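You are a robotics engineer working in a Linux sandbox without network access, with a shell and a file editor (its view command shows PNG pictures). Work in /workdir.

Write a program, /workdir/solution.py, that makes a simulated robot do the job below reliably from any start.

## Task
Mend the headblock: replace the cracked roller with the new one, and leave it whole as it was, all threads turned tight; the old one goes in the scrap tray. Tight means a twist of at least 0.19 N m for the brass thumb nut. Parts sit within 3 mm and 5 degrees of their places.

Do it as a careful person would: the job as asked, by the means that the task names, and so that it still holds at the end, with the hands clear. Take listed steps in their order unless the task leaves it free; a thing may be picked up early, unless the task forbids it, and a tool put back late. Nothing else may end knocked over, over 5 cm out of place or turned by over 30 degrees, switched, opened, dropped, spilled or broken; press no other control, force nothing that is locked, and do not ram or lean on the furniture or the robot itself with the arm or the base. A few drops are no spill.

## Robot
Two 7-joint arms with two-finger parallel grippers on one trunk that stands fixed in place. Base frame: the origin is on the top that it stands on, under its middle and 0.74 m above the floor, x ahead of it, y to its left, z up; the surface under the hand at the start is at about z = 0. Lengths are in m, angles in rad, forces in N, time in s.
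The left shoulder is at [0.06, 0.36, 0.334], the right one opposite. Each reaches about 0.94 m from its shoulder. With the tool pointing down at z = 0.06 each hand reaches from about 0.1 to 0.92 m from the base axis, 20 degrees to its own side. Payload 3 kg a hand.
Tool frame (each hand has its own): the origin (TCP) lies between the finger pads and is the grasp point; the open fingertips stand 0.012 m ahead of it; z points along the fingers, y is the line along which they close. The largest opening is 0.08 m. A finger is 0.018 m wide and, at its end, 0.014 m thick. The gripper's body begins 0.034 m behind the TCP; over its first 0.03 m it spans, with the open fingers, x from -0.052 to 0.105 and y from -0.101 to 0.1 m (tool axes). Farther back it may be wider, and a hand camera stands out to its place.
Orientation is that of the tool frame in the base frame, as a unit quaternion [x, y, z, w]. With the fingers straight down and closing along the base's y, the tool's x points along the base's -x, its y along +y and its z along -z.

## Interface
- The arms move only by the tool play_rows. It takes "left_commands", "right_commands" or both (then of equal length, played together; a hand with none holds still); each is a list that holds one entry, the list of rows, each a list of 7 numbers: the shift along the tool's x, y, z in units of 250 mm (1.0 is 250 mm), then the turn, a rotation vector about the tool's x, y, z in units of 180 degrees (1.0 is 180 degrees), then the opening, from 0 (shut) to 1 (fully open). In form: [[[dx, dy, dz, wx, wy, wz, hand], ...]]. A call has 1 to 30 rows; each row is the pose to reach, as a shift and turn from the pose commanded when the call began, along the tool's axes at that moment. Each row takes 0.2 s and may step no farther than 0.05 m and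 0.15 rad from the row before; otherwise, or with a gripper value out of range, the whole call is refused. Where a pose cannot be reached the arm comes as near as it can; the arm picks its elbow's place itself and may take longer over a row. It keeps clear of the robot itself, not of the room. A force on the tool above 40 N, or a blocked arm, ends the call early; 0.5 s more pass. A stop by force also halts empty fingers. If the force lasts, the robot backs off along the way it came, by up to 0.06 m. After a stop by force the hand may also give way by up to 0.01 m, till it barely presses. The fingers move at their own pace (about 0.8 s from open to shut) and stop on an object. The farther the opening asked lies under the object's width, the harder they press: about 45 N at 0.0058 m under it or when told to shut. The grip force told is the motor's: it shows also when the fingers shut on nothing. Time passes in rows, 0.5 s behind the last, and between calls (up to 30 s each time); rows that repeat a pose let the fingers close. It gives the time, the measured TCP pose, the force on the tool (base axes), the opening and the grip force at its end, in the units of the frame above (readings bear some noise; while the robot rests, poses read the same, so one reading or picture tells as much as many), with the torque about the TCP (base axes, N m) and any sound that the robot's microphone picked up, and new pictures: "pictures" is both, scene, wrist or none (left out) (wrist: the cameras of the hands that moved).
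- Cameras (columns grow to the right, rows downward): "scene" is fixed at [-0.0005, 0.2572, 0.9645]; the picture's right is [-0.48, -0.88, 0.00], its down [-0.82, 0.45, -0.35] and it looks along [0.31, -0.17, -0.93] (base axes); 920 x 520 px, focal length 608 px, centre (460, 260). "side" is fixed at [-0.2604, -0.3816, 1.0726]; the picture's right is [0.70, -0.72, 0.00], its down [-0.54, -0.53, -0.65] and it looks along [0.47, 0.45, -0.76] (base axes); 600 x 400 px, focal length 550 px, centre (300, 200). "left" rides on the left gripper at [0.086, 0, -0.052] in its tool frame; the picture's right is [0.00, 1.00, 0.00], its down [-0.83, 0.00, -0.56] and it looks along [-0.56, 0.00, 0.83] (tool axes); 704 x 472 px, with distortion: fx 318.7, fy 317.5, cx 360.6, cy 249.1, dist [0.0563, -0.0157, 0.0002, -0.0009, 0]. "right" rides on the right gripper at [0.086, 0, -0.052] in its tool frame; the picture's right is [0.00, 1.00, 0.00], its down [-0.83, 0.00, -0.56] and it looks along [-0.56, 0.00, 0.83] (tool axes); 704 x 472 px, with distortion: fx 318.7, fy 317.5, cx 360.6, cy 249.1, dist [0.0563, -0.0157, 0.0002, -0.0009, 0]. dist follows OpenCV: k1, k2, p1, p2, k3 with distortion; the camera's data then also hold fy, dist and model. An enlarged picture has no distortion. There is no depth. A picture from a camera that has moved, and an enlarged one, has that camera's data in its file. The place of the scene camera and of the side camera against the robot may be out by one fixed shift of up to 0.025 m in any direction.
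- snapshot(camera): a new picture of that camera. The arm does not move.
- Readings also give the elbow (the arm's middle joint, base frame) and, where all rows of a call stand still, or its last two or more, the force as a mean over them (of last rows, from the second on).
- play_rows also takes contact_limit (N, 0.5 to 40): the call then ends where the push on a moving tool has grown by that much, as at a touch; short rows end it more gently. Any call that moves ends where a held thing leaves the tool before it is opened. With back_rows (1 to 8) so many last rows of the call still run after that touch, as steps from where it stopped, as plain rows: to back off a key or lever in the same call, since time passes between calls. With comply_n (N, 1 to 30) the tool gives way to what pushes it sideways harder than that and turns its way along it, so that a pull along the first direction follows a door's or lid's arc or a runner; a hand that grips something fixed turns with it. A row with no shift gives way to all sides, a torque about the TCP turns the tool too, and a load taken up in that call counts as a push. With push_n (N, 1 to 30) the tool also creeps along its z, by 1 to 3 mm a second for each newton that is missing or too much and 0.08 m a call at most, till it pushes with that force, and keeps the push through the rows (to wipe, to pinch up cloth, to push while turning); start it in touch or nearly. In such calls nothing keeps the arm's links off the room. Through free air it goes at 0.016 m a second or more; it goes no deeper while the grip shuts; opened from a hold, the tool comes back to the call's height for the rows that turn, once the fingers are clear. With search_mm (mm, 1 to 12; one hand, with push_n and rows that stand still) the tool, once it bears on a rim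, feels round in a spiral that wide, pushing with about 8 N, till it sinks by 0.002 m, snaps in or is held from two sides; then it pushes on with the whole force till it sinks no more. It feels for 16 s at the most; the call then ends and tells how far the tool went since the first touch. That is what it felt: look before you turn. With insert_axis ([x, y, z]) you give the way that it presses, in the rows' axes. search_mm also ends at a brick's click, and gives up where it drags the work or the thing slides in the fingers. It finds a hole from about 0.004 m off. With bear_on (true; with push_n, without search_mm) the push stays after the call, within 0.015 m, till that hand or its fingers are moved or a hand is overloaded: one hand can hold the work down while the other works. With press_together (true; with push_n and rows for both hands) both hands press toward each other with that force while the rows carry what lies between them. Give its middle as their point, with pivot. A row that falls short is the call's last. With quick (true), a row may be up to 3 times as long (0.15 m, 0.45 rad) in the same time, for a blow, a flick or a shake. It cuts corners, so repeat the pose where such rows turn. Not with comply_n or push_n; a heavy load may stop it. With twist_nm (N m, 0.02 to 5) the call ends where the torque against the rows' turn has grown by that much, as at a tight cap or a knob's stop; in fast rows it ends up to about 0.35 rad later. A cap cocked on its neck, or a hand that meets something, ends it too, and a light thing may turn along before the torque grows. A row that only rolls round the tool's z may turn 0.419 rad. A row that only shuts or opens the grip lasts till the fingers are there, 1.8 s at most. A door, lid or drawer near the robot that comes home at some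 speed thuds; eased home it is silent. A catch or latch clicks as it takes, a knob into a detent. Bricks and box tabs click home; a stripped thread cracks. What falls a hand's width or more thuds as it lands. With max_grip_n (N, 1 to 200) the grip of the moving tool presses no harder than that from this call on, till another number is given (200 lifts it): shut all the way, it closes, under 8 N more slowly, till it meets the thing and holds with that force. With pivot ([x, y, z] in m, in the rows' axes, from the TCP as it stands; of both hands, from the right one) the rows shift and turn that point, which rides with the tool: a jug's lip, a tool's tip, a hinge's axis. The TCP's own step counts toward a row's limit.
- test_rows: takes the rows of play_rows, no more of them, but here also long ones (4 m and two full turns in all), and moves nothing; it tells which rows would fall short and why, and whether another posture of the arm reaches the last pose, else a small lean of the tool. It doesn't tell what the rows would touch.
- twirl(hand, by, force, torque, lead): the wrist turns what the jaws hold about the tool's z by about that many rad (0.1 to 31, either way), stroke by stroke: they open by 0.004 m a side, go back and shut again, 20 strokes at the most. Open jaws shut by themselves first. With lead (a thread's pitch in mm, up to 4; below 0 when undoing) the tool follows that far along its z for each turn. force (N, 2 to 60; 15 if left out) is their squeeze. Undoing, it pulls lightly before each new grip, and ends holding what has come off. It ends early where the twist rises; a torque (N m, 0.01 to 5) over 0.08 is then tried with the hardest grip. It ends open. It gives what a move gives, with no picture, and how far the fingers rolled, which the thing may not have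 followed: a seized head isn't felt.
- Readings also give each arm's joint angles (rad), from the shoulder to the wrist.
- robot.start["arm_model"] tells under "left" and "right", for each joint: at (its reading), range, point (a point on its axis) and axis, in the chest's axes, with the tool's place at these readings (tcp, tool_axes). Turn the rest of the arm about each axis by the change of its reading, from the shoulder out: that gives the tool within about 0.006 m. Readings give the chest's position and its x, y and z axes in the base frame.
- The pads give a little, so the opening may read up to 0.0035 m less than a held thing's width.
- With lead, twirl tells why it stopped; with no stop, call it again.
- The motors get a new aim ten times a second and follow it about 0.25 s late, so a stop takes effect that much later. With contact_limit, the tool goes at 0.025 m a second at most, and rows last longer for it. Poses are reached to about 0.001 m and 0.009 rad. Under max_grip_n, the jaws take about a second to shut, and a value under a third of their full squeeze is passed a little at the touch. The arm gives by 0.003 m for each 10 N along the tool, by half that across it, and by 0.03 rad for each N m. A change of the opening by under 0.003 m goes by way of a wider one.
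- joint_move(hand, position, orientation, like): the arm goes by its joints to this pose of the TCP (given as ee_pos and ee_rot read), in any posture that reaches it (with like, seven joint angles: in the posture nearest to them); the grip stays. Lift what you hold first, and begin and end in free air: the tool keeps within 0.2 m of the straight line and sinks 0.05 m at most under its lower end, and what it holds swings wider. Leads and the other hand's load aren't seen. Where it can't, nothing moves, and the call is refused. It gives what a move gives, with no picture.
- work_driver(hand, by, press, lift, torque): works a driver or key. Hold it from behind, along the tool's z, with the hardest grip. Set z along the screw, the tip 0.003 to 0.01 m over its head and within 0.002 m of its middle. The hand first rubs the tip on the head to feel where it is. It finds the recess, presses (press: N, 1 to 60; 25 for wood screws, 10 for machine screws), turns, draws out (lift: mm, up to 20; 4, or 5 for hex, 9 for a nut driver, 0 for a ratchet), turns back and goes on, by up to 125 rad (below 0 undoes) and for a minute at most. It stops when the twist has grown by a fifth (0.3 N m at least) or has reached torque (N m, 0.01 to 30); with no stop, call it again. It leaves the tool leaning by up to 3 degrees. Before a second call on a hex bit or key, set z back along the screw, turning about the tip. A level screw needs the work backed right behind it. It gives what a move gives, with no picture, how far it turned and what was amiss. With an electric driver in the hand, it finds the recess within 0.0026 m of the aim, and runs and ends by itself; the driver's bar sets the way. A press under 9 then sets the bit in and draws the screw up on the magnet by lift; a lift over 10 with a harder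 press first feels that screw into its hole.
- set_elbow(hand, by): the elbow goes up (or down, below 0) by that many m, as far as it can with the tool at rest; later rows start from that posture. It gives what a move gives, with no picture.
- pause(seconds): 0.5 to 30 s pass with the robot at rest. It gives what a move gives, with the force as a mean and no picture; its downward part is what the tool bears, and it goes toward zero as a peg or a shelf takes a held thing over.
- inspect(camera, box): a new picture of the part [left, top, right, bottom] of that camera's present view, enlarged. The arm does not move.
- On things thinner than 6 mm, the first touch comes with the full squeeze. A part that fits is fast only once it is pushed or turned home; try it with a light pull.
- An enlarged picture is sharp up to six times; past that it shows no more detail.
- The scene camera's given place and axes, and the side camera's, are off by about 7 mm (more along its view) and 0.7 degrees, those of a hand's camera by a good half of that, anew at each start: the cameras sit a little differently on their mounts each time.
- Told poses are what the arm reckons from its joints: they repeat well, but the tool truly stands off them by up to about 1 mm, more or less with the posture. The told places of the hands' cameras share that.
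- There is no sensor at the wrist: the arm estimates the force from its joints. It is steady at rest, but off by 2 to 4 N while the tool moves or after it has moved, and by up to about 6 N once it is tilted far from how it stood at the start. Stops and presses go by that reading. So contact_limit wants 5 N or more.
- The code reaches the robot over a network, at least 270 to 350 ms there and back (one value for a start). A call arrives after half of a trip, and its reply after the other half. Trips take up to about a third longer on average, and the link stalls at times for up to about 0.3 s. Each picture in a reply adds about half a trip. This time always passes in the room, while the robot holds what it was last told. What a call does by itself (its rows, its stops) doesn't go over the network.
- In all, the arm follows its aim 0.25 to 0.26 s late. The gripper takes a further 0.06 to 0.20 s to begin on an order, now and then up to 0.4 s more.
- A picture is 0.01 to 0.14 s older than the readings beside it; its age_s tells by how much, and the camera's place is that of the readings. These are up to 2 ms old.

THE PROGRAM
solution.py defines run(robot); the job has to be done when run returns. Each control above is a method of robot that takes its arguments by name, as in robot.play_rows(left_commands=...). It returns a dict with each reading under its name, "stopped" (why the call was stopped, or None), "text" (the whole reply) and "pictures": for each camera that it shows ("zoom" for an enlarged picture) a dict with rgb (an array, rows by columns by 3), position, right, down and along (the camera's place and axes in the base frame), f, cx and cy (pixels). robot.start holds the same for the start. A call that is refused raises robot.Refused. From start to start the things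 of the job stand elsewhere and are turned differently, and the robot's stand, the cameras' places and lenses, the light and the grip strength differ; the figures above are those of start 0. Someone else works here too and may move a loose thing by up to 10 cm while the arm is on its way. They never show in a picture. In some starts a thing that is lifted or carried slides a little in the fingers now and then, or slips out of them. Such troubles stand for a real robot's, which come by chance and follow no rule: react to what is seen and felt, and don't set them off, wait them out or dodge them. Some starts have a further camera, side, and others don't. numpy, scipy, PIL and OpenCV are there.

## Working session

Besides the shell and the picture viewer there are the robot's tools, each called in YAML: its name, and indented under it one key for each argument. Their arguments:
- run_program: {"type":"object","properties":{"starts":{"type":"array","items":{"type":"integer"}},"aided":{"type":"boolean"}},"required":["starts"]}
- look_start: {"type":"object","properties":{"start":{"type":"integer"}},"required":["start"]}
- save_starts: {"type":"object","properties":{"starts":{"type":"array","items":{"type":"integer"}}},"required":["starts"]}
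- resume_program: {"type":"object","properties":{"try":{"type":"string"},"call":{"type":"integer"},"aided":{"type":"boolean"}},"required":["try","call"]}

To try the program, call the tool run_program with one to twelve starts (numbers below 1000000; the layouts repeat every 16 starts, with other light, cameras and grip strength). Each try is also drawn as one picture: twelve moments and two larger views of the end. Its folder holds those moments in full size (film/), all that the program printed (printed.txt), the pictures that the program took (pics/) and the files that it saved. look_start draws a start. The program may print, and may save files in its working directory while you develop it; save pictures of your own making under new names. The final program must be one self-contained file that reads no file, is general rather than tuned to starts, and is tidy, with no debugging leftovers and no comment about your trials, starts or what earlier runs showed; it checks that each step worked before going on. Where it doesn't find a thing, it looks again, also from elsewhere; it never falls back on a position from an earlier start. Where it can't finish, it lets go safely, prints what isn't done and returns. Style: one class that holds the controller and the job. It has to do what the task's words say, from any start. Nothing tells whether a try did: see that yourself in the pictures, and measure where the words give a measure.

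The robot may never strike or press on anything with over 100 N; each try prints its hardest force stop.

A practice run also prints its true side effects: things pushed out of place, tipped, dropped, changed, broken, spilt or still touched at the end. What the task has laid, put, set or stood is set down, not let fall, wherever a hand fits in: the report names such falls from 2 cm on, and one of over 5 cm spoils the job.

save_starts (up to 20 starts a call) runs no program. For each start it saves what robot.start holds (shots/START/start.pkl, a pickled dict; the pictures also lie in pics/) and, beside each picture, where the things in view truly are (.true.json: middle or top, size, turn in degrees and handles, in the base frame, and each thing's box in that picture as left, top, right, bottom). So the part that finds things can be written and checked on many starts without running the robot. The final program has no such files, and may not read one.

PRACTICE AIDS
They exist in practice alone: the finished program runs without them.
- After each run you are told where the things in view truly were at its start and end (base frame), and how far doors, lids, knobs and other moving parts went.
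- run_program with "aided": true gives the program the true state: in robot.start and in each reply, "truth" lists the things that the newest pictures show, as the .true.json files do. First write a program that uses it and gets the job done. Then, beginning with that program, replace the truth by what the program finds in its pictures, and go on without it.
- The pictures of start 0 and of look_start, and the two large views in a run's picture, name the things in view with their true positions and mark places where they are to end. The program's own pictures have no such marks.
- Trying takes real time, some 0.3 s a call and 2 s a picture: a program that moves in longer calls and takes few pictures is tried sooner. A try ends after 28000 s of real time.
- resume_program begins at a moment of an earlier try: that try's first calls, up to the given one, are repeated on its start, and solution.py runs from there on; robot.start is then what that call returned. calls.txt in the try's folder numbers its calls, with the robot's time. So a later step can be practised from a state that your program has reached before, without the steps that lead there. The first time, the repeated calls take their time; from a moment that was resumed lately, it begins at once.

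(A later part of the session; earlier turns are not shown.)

View /workdir/tmp/a.png

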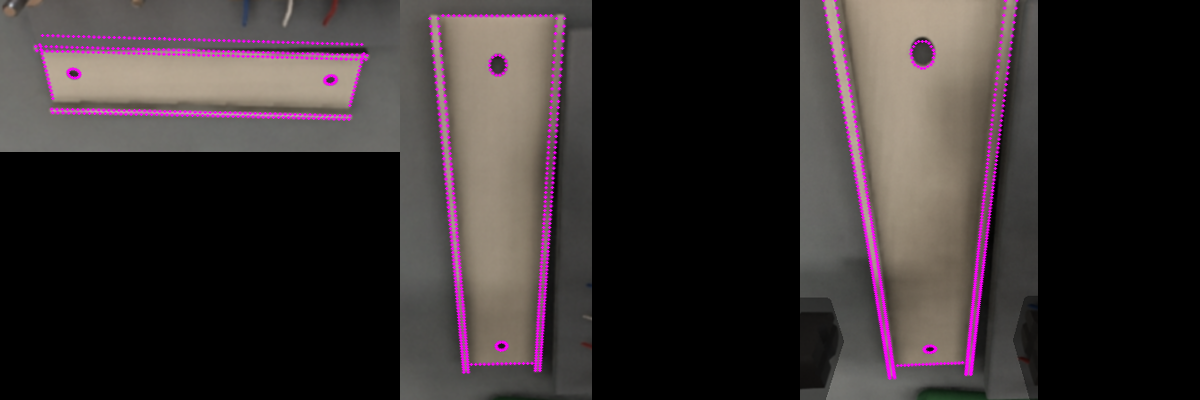

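```bash
cd /workdir && wc -l dev/*.py && ls runs 2>/dev/null | tail -5; ls
```

```text
   198 dev/a_geom.py
   475 dev/b_vision.py
    69 dev/base.py
     6 dev/build.py
   270 dev/c_motion.py
   821 dev/d_job.py
    23 dev/e1.py
     9 dev/e10.py
    14 dev/e11.py
    23 dev/e12.py
    34 dev/e13.py
    22 dev/e2.py
    32 dev/e3.py
    28 dev/e4.py
    20 dev/e5.py
    33 dev/e6.py
    28 dev/e7.py
    15 dev/e8.py
    44 dev/e9.py
    17 dev/e_dev.py
     9 dev/ed.py
     4 dev/f_run.py
    15 dev/jumps.py
    31 dev/k1.py
    50 dev/kin.py
    71 dev/lib.py
    12 dev/mont.py
     9 dev/moved.py
    20 dev/off.py
     8 dev/pk2png.py
     6 dev/surveys.py
     8 dev/truth.py
    11 dev/undef.py
    17 dev/x1.py
     4 dev/x2.py
    49 dev/xb.py
  2505 total
035_start206
035_start207
036_start201
037_start201
038_start201
dev
pics
runs
shots
solution.py
start0
tmp
```

```bash
cd /workdir && cat dev/d_job.py
```

```text
    # ------------------------------------------------------------ what stands where

    def seat_of(self, part):
        bearing = bearing_of(self.block)
        if part is self.cover:
            bearing = self.cover_bearing + wrapped(bearing - self.cover_bearing, np.pi)
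        return placed(carried(self.block, part.seat + part.proud * UP), spun(bearing))

    def pose_of(self, part):
        return self.seat_of(part) if part.seated else part.pose

    def floor_at(self, point):
        trays = ((SCRAP_TRAY, self.scrap_tray), (SPARES_TRAY, self.spares_tray))
        return TRAY_FLOOR * any(pose and over(point, shape, pose) for shape, pose in trays)

    def stands_well(self, part):
        """Whether a loose part stands upright on the table or in a tray."""
        bottom = part.pose.at[2] - part.shape.half[2]
        return tilt_of(part.pose) < 0.12 and abs(bottom - self.floor_at(part.pose.at)) < 0.0035

    def things(self):
        """The shapes and poses of the things that are known to stand on the table."""
        things = [(BLOCK, self.block), (LEAFLET, self.leaflet), (SCRAP_TRAY, self.scrap_tray), (SPARES_TRAY, self.spares_tray)]
        things += [(part.shape, self.pose_of(part)) for part in self.parts if self.block and part is not self.held]
        return [(shape, pose) for shape, pose in things if pose]

    def known_tops(self, *without):
        skipped = [self.pose_of(part).at for part in without if self.pose_of(part)]
        return np.vstack([self.bumps] + [carried(pose, shape.tops) for shape, pose in self.things()
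                                         if not any(np.array_equal(pose.at, at) for at in skipped)])

    def tops(self, *without):
        """Points on the tops of all that the hand has to miss: the known things, and what was not seen to be empty."""
        levels = np.cumprod(~self.empty, axis=2).sum(2)
        others = (ROOM[:, :, 0] + 0.015 * levels[..., None] * UP)[levels > 0]
        for shape, pose in self.things():
            others = others[~over(others, shape, pose, 0.02)]
        return np.vstack([others, self.known_tops(*without)])

    # ------------------------------------------------------------ looking

    def look(self):
        """A view from the working hand. It also brings up to date how a held part sits in the fingers."""
        view = view_of(self.call('snapshot', camera=self.hand)['pictures'][self.hand], self.mounts[self.hand])
        self.shot = getattr(self, 'shot', 0) + 1; self.note('look', self.shot, self.measured().at)  # dev
        self.record()  # dev
        tool = self.measured()
        for side in (-1, 1):
            hide(view, carried(tool, finger_corners(self.reading('gripper_width'), side)))
        self.check_hold()
        if self.held:
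            found = in_fingers(view, self.held.shape, tool, self.grip)
            self.note('grip', self.held.name, 'q %.2f' % found.quality, np.kron(np.eye(2), tool.axes.T) @ gap_between(joined(tool, self.grip), found) * [1e3, 1e3, 1e3, 57, 57, 57], 'w', self.reading('gripper_width'), self.true(self.held, found))  # dev
            if found.quality > 0.45:
                self.grip = within(tool, found)
            hide(view, carried(joined(tool, self.grip), corners_of(self.held.shape)))
        self.empty |= seen_empty(view)
        return view

    def look_down_on(self, point, height, yaw=None, ahead=0.0):
        """A view of the point from about that height, with the camera looking toward yaw if one is given."""
        yaws = np.radians(np.arange(0, 360, 30)) if yaw is None else yaw + np.radians([0, -15, 15, -30, 30])
        wanted = yaw_of(self.aim.axes) if yaw is None else yaw
        choices = [(turn, lift, back) for turn in yaws for lift in (0, 0.04, 0.09) for back in (0, 0.04, 0.08)]
        poses = [[placed(at_height(point, height + lift) + (ahead - back) * heading(turn), pointing_down(turn))]
                 for turn, lift, back in choices]
        costs = [0.005 * abs(wrapped(turn - wanted)) + 0.1 * (lift + back) for turn, lift, back in choices]
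        tops = self.tops()
        self.go(self.plans(poses, costs, tops, FULL_OPENING), tops)
        return self.look()

    def look_around(self, point):
        """Views of the point from two or more sides."""
        views, first = [], yaw_of(self.aim.axes)
        self.openings[self.hand] = FULL_OPENING
        for turn in np.radians([0, 80, -80, 180]):
            if len(views) < 3:
                with suppress(NoWay):
                    views.append(self.look_down_on(point, 0.16, first + turn))
        return views

    def believable(self, found, shape, least):
        """The good sightings, leaving out what is only printed on the leaflet."""
        self.note('sight', [name for name, value in globals().items() if value is shape], *['| %s c%.2f q%.2f t%.0f' % (pose.at, pose.colour, pose.quality, np.degrees(tilt_of(pose))) for pose in found])  # dev
        return [pose for pose in found if pose.merit > least
                and (shape is LEAFLET or not self.leaflet or not over(pose.at, LEAFLET, self.leaflet))]

    def sight(self, views, shape, middle, reach, yaws, least):
        return self.believable(sightings(views, shape, middle, reach, yaws), shape, least)

    def survey(self, stations=STATIONS):
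        """Looks over the whole table from high up."""
        self.openings[self.hand] = FULL_OPENING
        self.shift(at_height(self.aim.at, max(self.aim.at[2], 0.2 if self.leaflet else 0.38)))
        tops, self.views = self.tops(), []
        self.empty[:] = False
        for point, yaw, lean in stations:
            pose = placed(np.multiply(point, (1, self.arm.side, 1)), pointing_down(*np.radians([self.arm.side * yaw, lean])))
            plans = self.plans([[pose]], [0], tops, FULL_OPENING)
            if plans and self.travel(plans[0], tops):
                self.views.append(self.look())
        if not self.views:
            raise Trouble('the camera gets no view of the table')
        self.map_table()

    def map_table(self):
        half_turn = np.radians(np.arange(0, 180, 8))
        for name, shape, yaws, colour in (('leaflet', LEAFLET, np.radians(np.arange(-160, -19, 4)), 0.7),
                                          ('scrap_tray', SCRAP_TRAY, half_turn, 0.65), ('spares_tray', SPARES_TRAY, half_turn, 0.65)):
            found = [pose for pose in self.sight(self.views, shape, TABLE, TABLE_REACH, yaws, 0.15) if pose.colour > colour]
            if found:
                slid = [joined(found[0], placed((along, 0, 0), np.eye(3))) for along in np.linspace(-0.03, 0.03, 7)]
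                poses = [refined(self.views, shape, pose, 0.008, turn=0.03) for pose in slid if shape is LEAFLET]
                setattr(self, name, max(found[:1] + poses, key=lambda pose: pose.quality))

    def block_shape(self):
        if not self.cover.seated:
            return BLOCK
        return closed_block([nut.seat + nut.proud * UP if nut.seated else None for nut in self.nuts])

    def find_block(self, views, reach=0.14):
        """Looks for the headblock around its last place, and either way round if it is open; tells whether it showed."""
        shape, ways = self.block_shape(), [0.0] if self.cover.seated else [0.0, np.pi]
        views = self.apart_from_others(None, views)
        found = max((refined(views, shape, placed(self.block.at, spun(way) @ self.block.axes), 0.003, turn=0.02) for way in ways),
                    key=lambda pose: pose.support)
        if found.quality < 0.8:
            yaws = np.add.outer(ways, bearing_of(self.block) + np.radians(np.arange(-48, 49, 4))).ravel()
            for pose in self.sight(views, shape, self.block.at, reach, yaws, 0.12):
                if pose.colour > 0.55 and pose.support > 1.1 * found.support:
                    found = pose
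        self.note('block', 'q %.2f s %.0f' % (found.quality, found.support), found.at, (found.at - self.block.at) * 1e3, 'turn %.2f' % np.degrees(wrapped(bearing_of(found) - bearing_of(self.block))), self.true(SimpleNamespace(name='headblock'), found))  # dev
        if found.quality < 0.35:
            return False
        if found.axes[:, 0] @ self.block.axes[:, 0] < 0:
            self.nuts.reverse()
            self.nuts[0].seat, self.nuts[1].seat = self.nuts[1].seat, self.nuts[0].seat
        self.block = placed(at_height(found.at, 0), found.axes)
        return True

    def apart_from_others(self, part, views):
        """The views without the other round parts, which could be taken for the part (None: for the headblock)."""
        others = [other for other in self.parts if other.shape.rounds and other is not part and other is not self.held]
        others = [other for other in others if (part and (other.shape is NUT or not self.cover.seated) if other.seated
                                                else other.pose and not other.lost)]
        return [without(view, [carried(self.pose_of(other), corners_of(other.shape)) for other in others]) for view in views]

    def place_at(self, part, pose):
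        """Notes where a part lies; of its two like ends, each stays the one that it was."""
        turn = wrapped(bearing_of(pose) - bearing_of(part.pose)) if part.pose else 0.0
        part.pose = placed(pose.at, pose.axes @ spun(np.pi * (abs(turn) > np.pi / 2)))

    def find_upright(self, part, views, middle, reach):
        """Looks for a part that stands on the table or in a tray; tells whether it showed."""
        shape = part.shape
        views, middle = self.apart_from_others(part, views), at_height(middle, shape.half[2] + TRAY_FLOOR / 2)
        found = self.believable(sightings(views, shape, middle, reach, shape.yaws, TRAY_FLOOR / 2), shape, 0.3)
        if not found:
            return False
        best = min((pose for pose in found if pose.merit > 0.7 * found[0].merit), key=lambda pose: apart(pose.at, middle))
        best = placed(at_height(best.at, self.floor_at(best.at) + shape.half[2]), best.axes)
        self.place_at(part, refined(views, shape, best, 0.003, turn=0.02 * (shape is COVER)))
        return True

    def find_fallen(self, part, views, middle, reach):
        """Looks for a part that may lie anyhow; tells whether it showed."""
        found = tumbled(self.apart_from_others(part, views), part.shape, middle, reach, self.known_tops(part))
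        found = self.believable(found, part.shape, 0.4)
        if found:
            last = part.pose.at if part.pose else middle
            self.place_at(part, max(found, key=lambda pose: pose.merit - 0.4 * apart(pose.at, last)))
            if part.shape.rounds and part.shape is not NUT and tilt_of(part.pose) > np.pi / 2:
                part.pose.axes = part.pose.axes @ turned([np.pi, 0, 0])
        return bool(found)

    def measure(self, part, views, span):
        """The part's pose, fitted afresh near its last one."""
        level = part.seated or self.stands_well(part)
        rise = 0.006 if part.seated and part.shape is NUT else 0.001 if level else 0.002
        return refined(views, part.shape, self.pose_of(part), span, rise, 0.015 * (part is self.cover), 0 if level else 0.03)

    def find(self, part, views):
        """Looks for a part around its last place; tells whether it showed."""
        if part.seated:
            return self.find_block(views)
        if self.stands_well(part) and self.find_upright(part, views, part.pose.at, 0.14):
            return True
        return self.measure(part, views, 0.003).quality > 0.45

    def search(self, part):
        """Looks for a part all over the table, from more places if need be."""
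        for stations in (STATIONS, MORE_STATIONS):
            self.survey(stations)
            block_shows = self.find_block(self.views, 0.25)
            if block_shows if part.seated else self.find_upright(part, self.views, TABLE, TABLE_REACH):
                return
            if not part.seated and self.find_fallen(part, self.views, TABLE, TABLE_REACH):
                return
        raise Trouble(f'the {part.name} is not to be seen')

    def calibrate_camera(self):
        """Finds how the camera sits on the hand by looking at the headblock from all sides."""
        shape, views, guesses = self.block_shape(), [], []
        self.mounts[self.hand][:] = 0
        front = wrapped(bearing_of(self.block) + np.pi / 2, np.pi)
        for turn, height, ahead in CALIBRATION_STATIONS:
            with suppress(NoWay):
                view = self.look_down_on(self.block.at, height, front + self.arm.side * np.radians(turn), ahead)
                view, = self.apart_from_others(None, [view])
                yaws = bearing_of(self.block) + np.radians(np.arange(-32, 33, 4))
                found = [pose for rise in (0, -0.012, 0.012)
                         for pose in sightings([view], shape, self.block.at + rise * UP, 0.13, yaws, 0.006)]
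                for pose in sorted(self.believable(found, shape, 0.3), key=lambda pose: -pose.support)[:1]:
                    self.block = placed(at_height(pose.at, 0), pose.axes)
                    views.append(view)
                    guesses.append(pose)
        if len(views) < 4:
            raise NoWay('the camera gets too few views of the headblock')
        block = calibrate(views, shape, guesses)
        qualities = [fit([view], shape, block, np.zeros(6), rounds=1).quality for view in views]
        self.note('MOUNT', np.degrees(self.mounts[self.hand][:3]), self.mounts[self.hand][3:] * 1e3, np.array(qualities), np.array([guess.quality for guess in guesses]), block.at)  # dev
        if any(quality < 0.75 * guess.quality for quality, guess in zip(qualities, guesses)):
            self.mounts[self.hand][:] = 0
            raise Trouble('the views of the headblock disagree')
        self.block = block
        self.calibrated.add(self.hand)

    def prepare(self):
        """Parks the left arm and finds the headblock and the things around it."""
        self.hand = 'left'
        self.park()
        self.hand = 'right'
        for stations in (STATIONS, MORE_STATIONS):
            self.survey(stations)
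            found = self.sight(self.views, self.block_shape(), TABLE, TABLE_REACH, np.radians(np.arange(0, 180, 6)), 0.1)
            self.block = next((pose for pose in found if pose.colour > 0.6), self.block)
            if self.block and self.leaflet:
                break
        if not self.block:
            raise Trouble('the headblock is not to be seen')
        self.calibrate_camera()
        self.cover_bearing = bearing_of(self.block)
        self.map_table()
        if not self.find_upright(self.new_roller, self.views, TABLE, TABLE_REACH):
            self.search(self.new_roller)

    # ------------------------------------------------------------ taking and putting down

    def lower(self, goal, beyond=0.0, step=0.005):
        """Goes down to the goal, or a little beyond, till it touches; tells how far above the goal it ended."""
        self.shift(goal.at - beyond * UP, goal.axes, step, touching=True, contact_limit=6)
< truncated lines 252-534 >
...ess it is plainly seen otherwise."""
        seen = joined(self.measured(), self.grip).at[2] - NUT_SEAT
        self.note('proud', seen * 1e3, nut.proud * 1e3)  # dev
        return nut.proud if abs(seen - nut.proud) < 0.0025 else seen

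    def comes_away(self, nut):
        """Raises the nut a little, if it looks undone, and tells whether the cover stays behind."""
        start, cover = self.aim, self.measure(self.cover, [self.look()], 0.002)
        if self.proud_of(nut) < THREAD:
            return False
        self.shut_jaws(FIRM_GRIP)
        risen = self.shift(start.at + 0.005 * UP, step=0.003, touching=True, contact_limit=9)
        stayed = fit([self.look()], COVER, cover, [0.0005] * 3 + [0] * 3)
        self.note('away', risen, 'q %.2f -> %.2f' % (cover.quality, stayed.quality), (stayed.at - cover.at) * 1e3, self.reading('wrist_force'))  # dev
        if risen and stayed.quality > 0.6 * cover.quality and stayed.at[2] < cover.at[2] + 0.0015:
            return True
        self.shift(start.at, step=0.003, touching=True)
        return False

    def unscrew(self, nut):
        """Undoes the nut, stroke by stroke, and ends holding it just over its thread. While a nut
        runs free it is held lightly, so that the arm isn't tied stiffly to the headblock."""
        swing = self.fetch(nut, strokes=1)
        axis, undone, rise = self.aim.at, self.proud_of(nut), PITCH * swing / (2 * np.pi)
        for _ in range(int(3 * THREAD / rise)):
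            self.shut_jaws(HARD_GRIP if undone < 0.0005 else LIGHT_GRIP)
            if not self.roll(swing, np.clip(THREAD - undone, 0, rise)):
                raise Trouble('the nut does not turn')
            undone += rise
            nut.proud = np.clip(undone, 0, THREAD)
            if undone > THREAD + 0.0009:
                if self.comes_away(nut):
                    return
                undone = nut.proud = np.clip(self.proud_of(nut), 0, THREAD - 0.0005)
            self.regrip(-swing, axis)
        raise Trouble('the nut does not come off')

    def screw_tight(self, nut):
        """Turns the nut down until it is tight: the twist stays high, or the nut's corners force the jaws apart."""
        swing = self.fetch(nut, strokes=-1)
        axis, height, left = self.aim.at, self.proud_of(nut), swing
        if height > THREAD + 0.003:
            nut.seated, nut.proud = False, THREAD
            raise Trouble('the nut is not on its thread')
        idle, twists, narrowest = [self.reading('wrist_torque')[2]], None, self.reading('gripper_width')
        while height > -0.003:
            nut.proud = np.clip(height, 0, THREAD)
            if left < 0.04:
                self.regrip(swing, axis)
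                idle.append(self.reading('wrist_torque')[2])
                left = swing
            before, feeling = yaw_of(self.aim.axes), twists is not None
            self.shut_jaws(FIRM_GRIP if feeling or height < 0.001 else LIGHT_GRIP)
            turn = min(left, 0.06) if feeling else left
            drop = min(nut.proud, PITCH * turn / (2 * np.pi))
            whole = self.roll(-turn, -drop, **({} if feeling else {'twist_nm': 0.26}))
            if not whole:
                turn = np.clip((before - yaw_of(self.aim.axes) + 0.1) % (2 * np.pi) - 0.1, 0, turn)
            left, height = left - turn, height - PITCH * turn / (2 * np.pi)
            twist, width = self.reading('wrist_torque')[2] - np.median(idle), self.reading('gripper_width')
            self.note('turn', whole, 'h %.2f' % (height * 1e3), 'twist %.2f' % twist, 'base %.2f' % np.median(idle), feeling, width, self.reading('wrist_force'), [(t['centre'][2], t['yaw']) for t in self.state.get('truth', []) if 'nut' in t['name']])  # dev
            narrowest = min(narrowest, width)
            if feeling or not whole or twist > 0.26:
                twists = (twists or []) + [twist]
                if len(twists) > 2 and np.mean(twists[-3:]) > (0.2 if width > narrowest + 0.0007 else 0.33):
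                    nut.proud = 0.0
                    return
                if len(twists) > 5 and np.mean(twists[-6:]) < 0.08:
                    twists = None
        raise Trouble('the nut does not get tight')

    # ------------------------------------------------------------ putting parts on their pins

    def look_beside_cover(self):
        """A view of the open headblock past the cover in the hand."""
        tool = self.tool_for(self.seat_of(self.cover))
        poses = [[placed(at_height(tool.at, height) + aside * tool.axes[:, 1], tool.axes)]
                 for aside in (-0.1, 0.1) for height in (0.12, 0.15)]
        tops = self.tops()
        self.go(self.plans(poses, [0, 0.003] * 2, tops, 0.05), tops)
        return self.look()

    def hover_over_seat(self, part):
        """Brings the held part over its seat. Returns the pose that it is to have there, measured afresh."""
        for _ in range(4):
            views = [self.look_beside_cover()] if part is self.cover else []
            if views and not self.find_block(views):
                break
            planned, seat = self.block, self.seat_of(part)
            yaws = [bearing_of(seat)] if part is self.cover else self.yaws_for(part, seat, True)
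            tool, _ = self.approach([self.tool_for(placed(seat.at, spun(yaw))) for yaw in yaws], part, 0.05)
            yaw = bearing_of(joined(tool, self.grip))
            views.append(self.look())
            if not self.find_block(views, 0.003 if part is self.cover else 0.14):
                break
            turn = wrapped(bearing_of(self.block) - bearing_of(planned))
            if apart(self.block.at, planned.at) > 0.008 or abs(turn) > 0.1:
                continue
            seat = self.seat_of(part)
            if part.shape is not NUT:
                return seat if part is self.cover else placed(seat.at, spun(yaw + turn))
            stud = refined(views, STUD, placed(at_height(seat.at, 0), np.eye(3)), 0.0015)
            self.note('stud', 'q %.2f' % stud.quality, stud.at, (stud.at - seat.at)[:2] * 1e3)  # dev
            return placed(at_height(stud.at if stud.quality > 0.4 else seat.at, seat.at[2]), spun(yaw))
        raise Trouble(f'the seat of the {part.name} does not show')

    def mount_part(self, part):
        """Lowers the held part over its pin or pins, feeling round for them if it catches, and lets go of it there."""
        def gap():
            return joined(self.measured(), self.grip).at[2] - seat.at[2]

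        pin = {NUT_SEAT: 0.0065, COVER_SEAT: 0.016, ROLLER_SEAT: 0.026}[part.seat[2]]
        for _ in range(3):
            seat = self.hover_over_seat(part)
            goal = self.tool_for(seat)
            self.shift(goal.at + (pin + 0.01) * UP, goal.axes)
            if self.lower(goal, 0.004, 0.003) > 0.002:
                self.look()
                if 0.002 < gap() < pin + 0.004:
                    self.play([self.aim] * 2, touching=True, push_n=6, search_mm=4)
                    self.aims[self.hand] = self.measured()
                    self.look()
                    self.note('felt', 'gap %.1f' % (gap() * 1e3), (self.measured().at - goal.at) * 1e3)  # dev
            if abs(gap()) < 0.0032:
                self.record()  # dev
                self.release(0.008)
                part.seated = True
                return
            self.shift(at_height(self.aim.at, goal.at[2] + pin + 0.015), step=0.008, touching=True)
        raise Trouble(f'the {part.name} does not go on')

    def check_seated(self, part):
        """Backs away from the part and makes sure by eye that it sits on its seat."""
        views = []
        for rise in (0.04, 0.08):
            self.shift(self.aim.at + rise * UP)
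            views.append(self.look())
        seat = self.seat_of(part)
        found = refined(views, part.shape, seat, 0.002, 0.003, 0.01 * (part is self.cover), 0.02)
        self.note('seated', part.name, 'q %.2f' % found.quality, (found.at - seat.at) * 1e3, 'tilt %.1f' % np.degrees(tilt_of(found)), self.true(part, found))  # dev
        if found.quality < 0.4 or abs(found.at[2] - seat.at[2]) > 0.0028:
            part.pose, part.seated, part.lost = seat, False, True
            raise Trouble(f'the {part.name} does not sit right')

    # ------------------------------------------------------------ the steps of the job

    def seat_place(self, part):
        return self.seat_of(part).at, ROOM_TO_TURN if part.shape is NUT else ROOM_TO_GRASP

    def choose_hand(self, *places):
        """Goes on with the arm that lies better for the places."""
        if self.ease(OTHER[self.hand], places) > self.ease(self.hand, places):
            self.change_hands()
        if self.hand not in self.calibrated:
            self.calibrate_camera()

    def take_off(self, part):
        if part.seated:
            self.choose_hand(self.seat_place(part))
            self.unscrew(part) if part.shape is NUT else self.fetch(part)
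            self.lift()
            self.set_aside()

    def find_open_block(self):
        if not self.find_block([self.look_down_on(self.block.at, 0.18)]):
            self.search(self.old_roller)

    def find_scrap_tray(self):
        """Finds the scrap tray; returns a view of it from above."""
        for stations in (None,) if self.held else (None, STATIONS, MORE_STATIONS):
            if stations:
                self.survey(stations)
            if self.scrap_tray:
                view = self.look_down_on(self.scrap_tray.at, 0.18)
                found = self.sight([view], SCRAP_TRAY, self.scrap_tray.at, 0.14, np.radians(np.arange(0, 180, 8)), 0.2)
                if found and found[0].colour > 0.5:
                    unmoved = refined([view], SCRAP_TRAY, self.scrap_tray, 0.003, turn=0.02)
                    self.scrap_tray = max(found[0], unmoved, key=lambda pose: pose.support)
                    return view
        raise Trouble('the scrap tray is not to be seen')

    def in_scrap_tray(self):
        pose = self.old_roller.pose
        return self.scrap_tray and over(pose.at, SCRAP_TRAY, self.scrap_tray, -0.008) and pose.at[2] < 0.026

    def is_scrapped(self):
        """Looks into the scrap tray; tells whether the cracked roller lies in it."""
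        roller, views = self.old_roller, [self.find_scrap_tray()]
        if roller.seated:
            return False
        found = self.find_upright(roller, views, self.scrap_tray.at, 0.06) or self.find_fallen(roller, views, self.scrap_tray.at, 0.06)
        return found and self.in_scrap_tray()

    def scrap_old_roller(self):
        if self.is_scrapped():
            return
        self.choose_hand((self.pose_of(self.old_roller).at, ROOM_TO_GRASP), (self.scrap_tray.at, ROOM_TO_LEAN))
        self.fetch(self.old_roller)
        self.lift()
        spots = np.array([(x, y, TRAY_FLOOR) for x, y in ((0, 0), (-0.02, 0), (0.02, 0), (0, -0.015), (0, 0.015))])
        for _ in range(3):
            places = [(spot, yaw, lean) for spot in carried(self.scrap_tray, spots)
                      for yaw in np.radians(np.arange(0, 360, 30)) for lean in (0, 0.2, 0.4)]
            costs = [0.1 * apart(spot, self.scrap_tray.at) + 0.02 * lean for spot, _, lean in places]
            if self.put_down(places, costs, 'red'):
                break
            self.find_scrap_tray()
        if self.held or not self.is_scrapped():
            raise Trouble('the cracked roller is not in the scrap tray')

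    def put_on(self, part):
        """Puts a part on its seat. One that only a leaning hand can reach is first moved to a freer place."""
        if part.seated:
            return
        for last_chance in (False, False, True):
            self.choose_hand((part.pose.at, ROOM_TO_GRASP), self.seat_place(part))
            self.fetch(part)
            self.lift()
            if last_chance or abs(lean_of(self.aim.axes)) < 0.1:
                break
            self.set_aside()
        self.mount_part(part)
        if part.shape is not NUT:
            self.check_seated(part)

    def do_up(self, nut):
        self.put_on(nut)
        self.choose_hand(self.seat_place(nut))
        self.screw_tight(nut)
        self.release()
        self.check_seated(nut)

    def let_go(self):
        """Sets down what the hand carries and gets the hand clear."""
        with suppress(Trouble):
            if self.held and not self.held.seated:
                self.shift(self.aim.at + 0.03 * UP, step=0.005, contact_limit=9)
                self.set_aside()
        with suppress(Trouble):
            if part := self.held:
                if not part.seated:
                    self.lower(placed(at_height(self.aim.at, FINGERTIP), self.aim.axes))
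                self.release()
                part.lost = not part.seated
        for _ in range(3):
            if self.reading('finger_force') > 5 and self.reading('gripper_width') > 0.003:
                with suppress(Trouble):
                    self.open_jaws(self.reading('gripper_width') + 0.01)
        with suppress(Trouble):
            self.shift(at_height(self.aim.at, max(self.aim.at[2], 0.16)))

    def attempt(self, name, step, *arguments):
        """Does a step. After a trouble it looks over the table again and starts afresh. Tells whether it got done."""
        for troubles in range(8):
            try:
                self.note('STEP', name)  # dev
                if troubles and step != self.prepare:
                    self.survey()
                    self.find_block(self.views, 0.25)
                for part in self.parts:
                    if part.lost:
                        self.recover(part)
                step(*arguments)
                self.shunned = None
                return True
            except Trouble as trouble:
                print(f'{name}: {trouble}.')
                self.note('TROUBLE', trouble)  # dev
                self.shunned = self.hand if isinstance(trouble, NoWay) else None
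                self.let_go()
        return False

    def mend(self):
        steps = [('find the headblock', self.prepare),
                 ('take off the first nut', self.take_off, self.nuts[0]),
                 ('take off the second nut', self.take_off, self.nuts[1]),
                 ('take off the cover', self.take_off, self.cover),
                 ('look into the headblock', self.find_open_block),
                 ('put the cracked roller in the scrap tray', self.scrap_old_roller),
                 ('put the new roller on', self.put_on, self.new_roller),
                 ('put the cover on', self.put_on, self.cover),
                 ('do up the first nut', self.do_up, self.nuts[0]),
                 ('do up the second nut', self.do_up, self.nuts[1]),
                 ('see that the cracked roller is still in the tray', self.scrap_old_roller)]
        while steps and self.attempt(*steps[0]):
            steps.pop(0)
        self.let_go()
        print('Not done: ' + '; '.join(step[0] for step in steps) if steps else 'The headblock is mended.')
```

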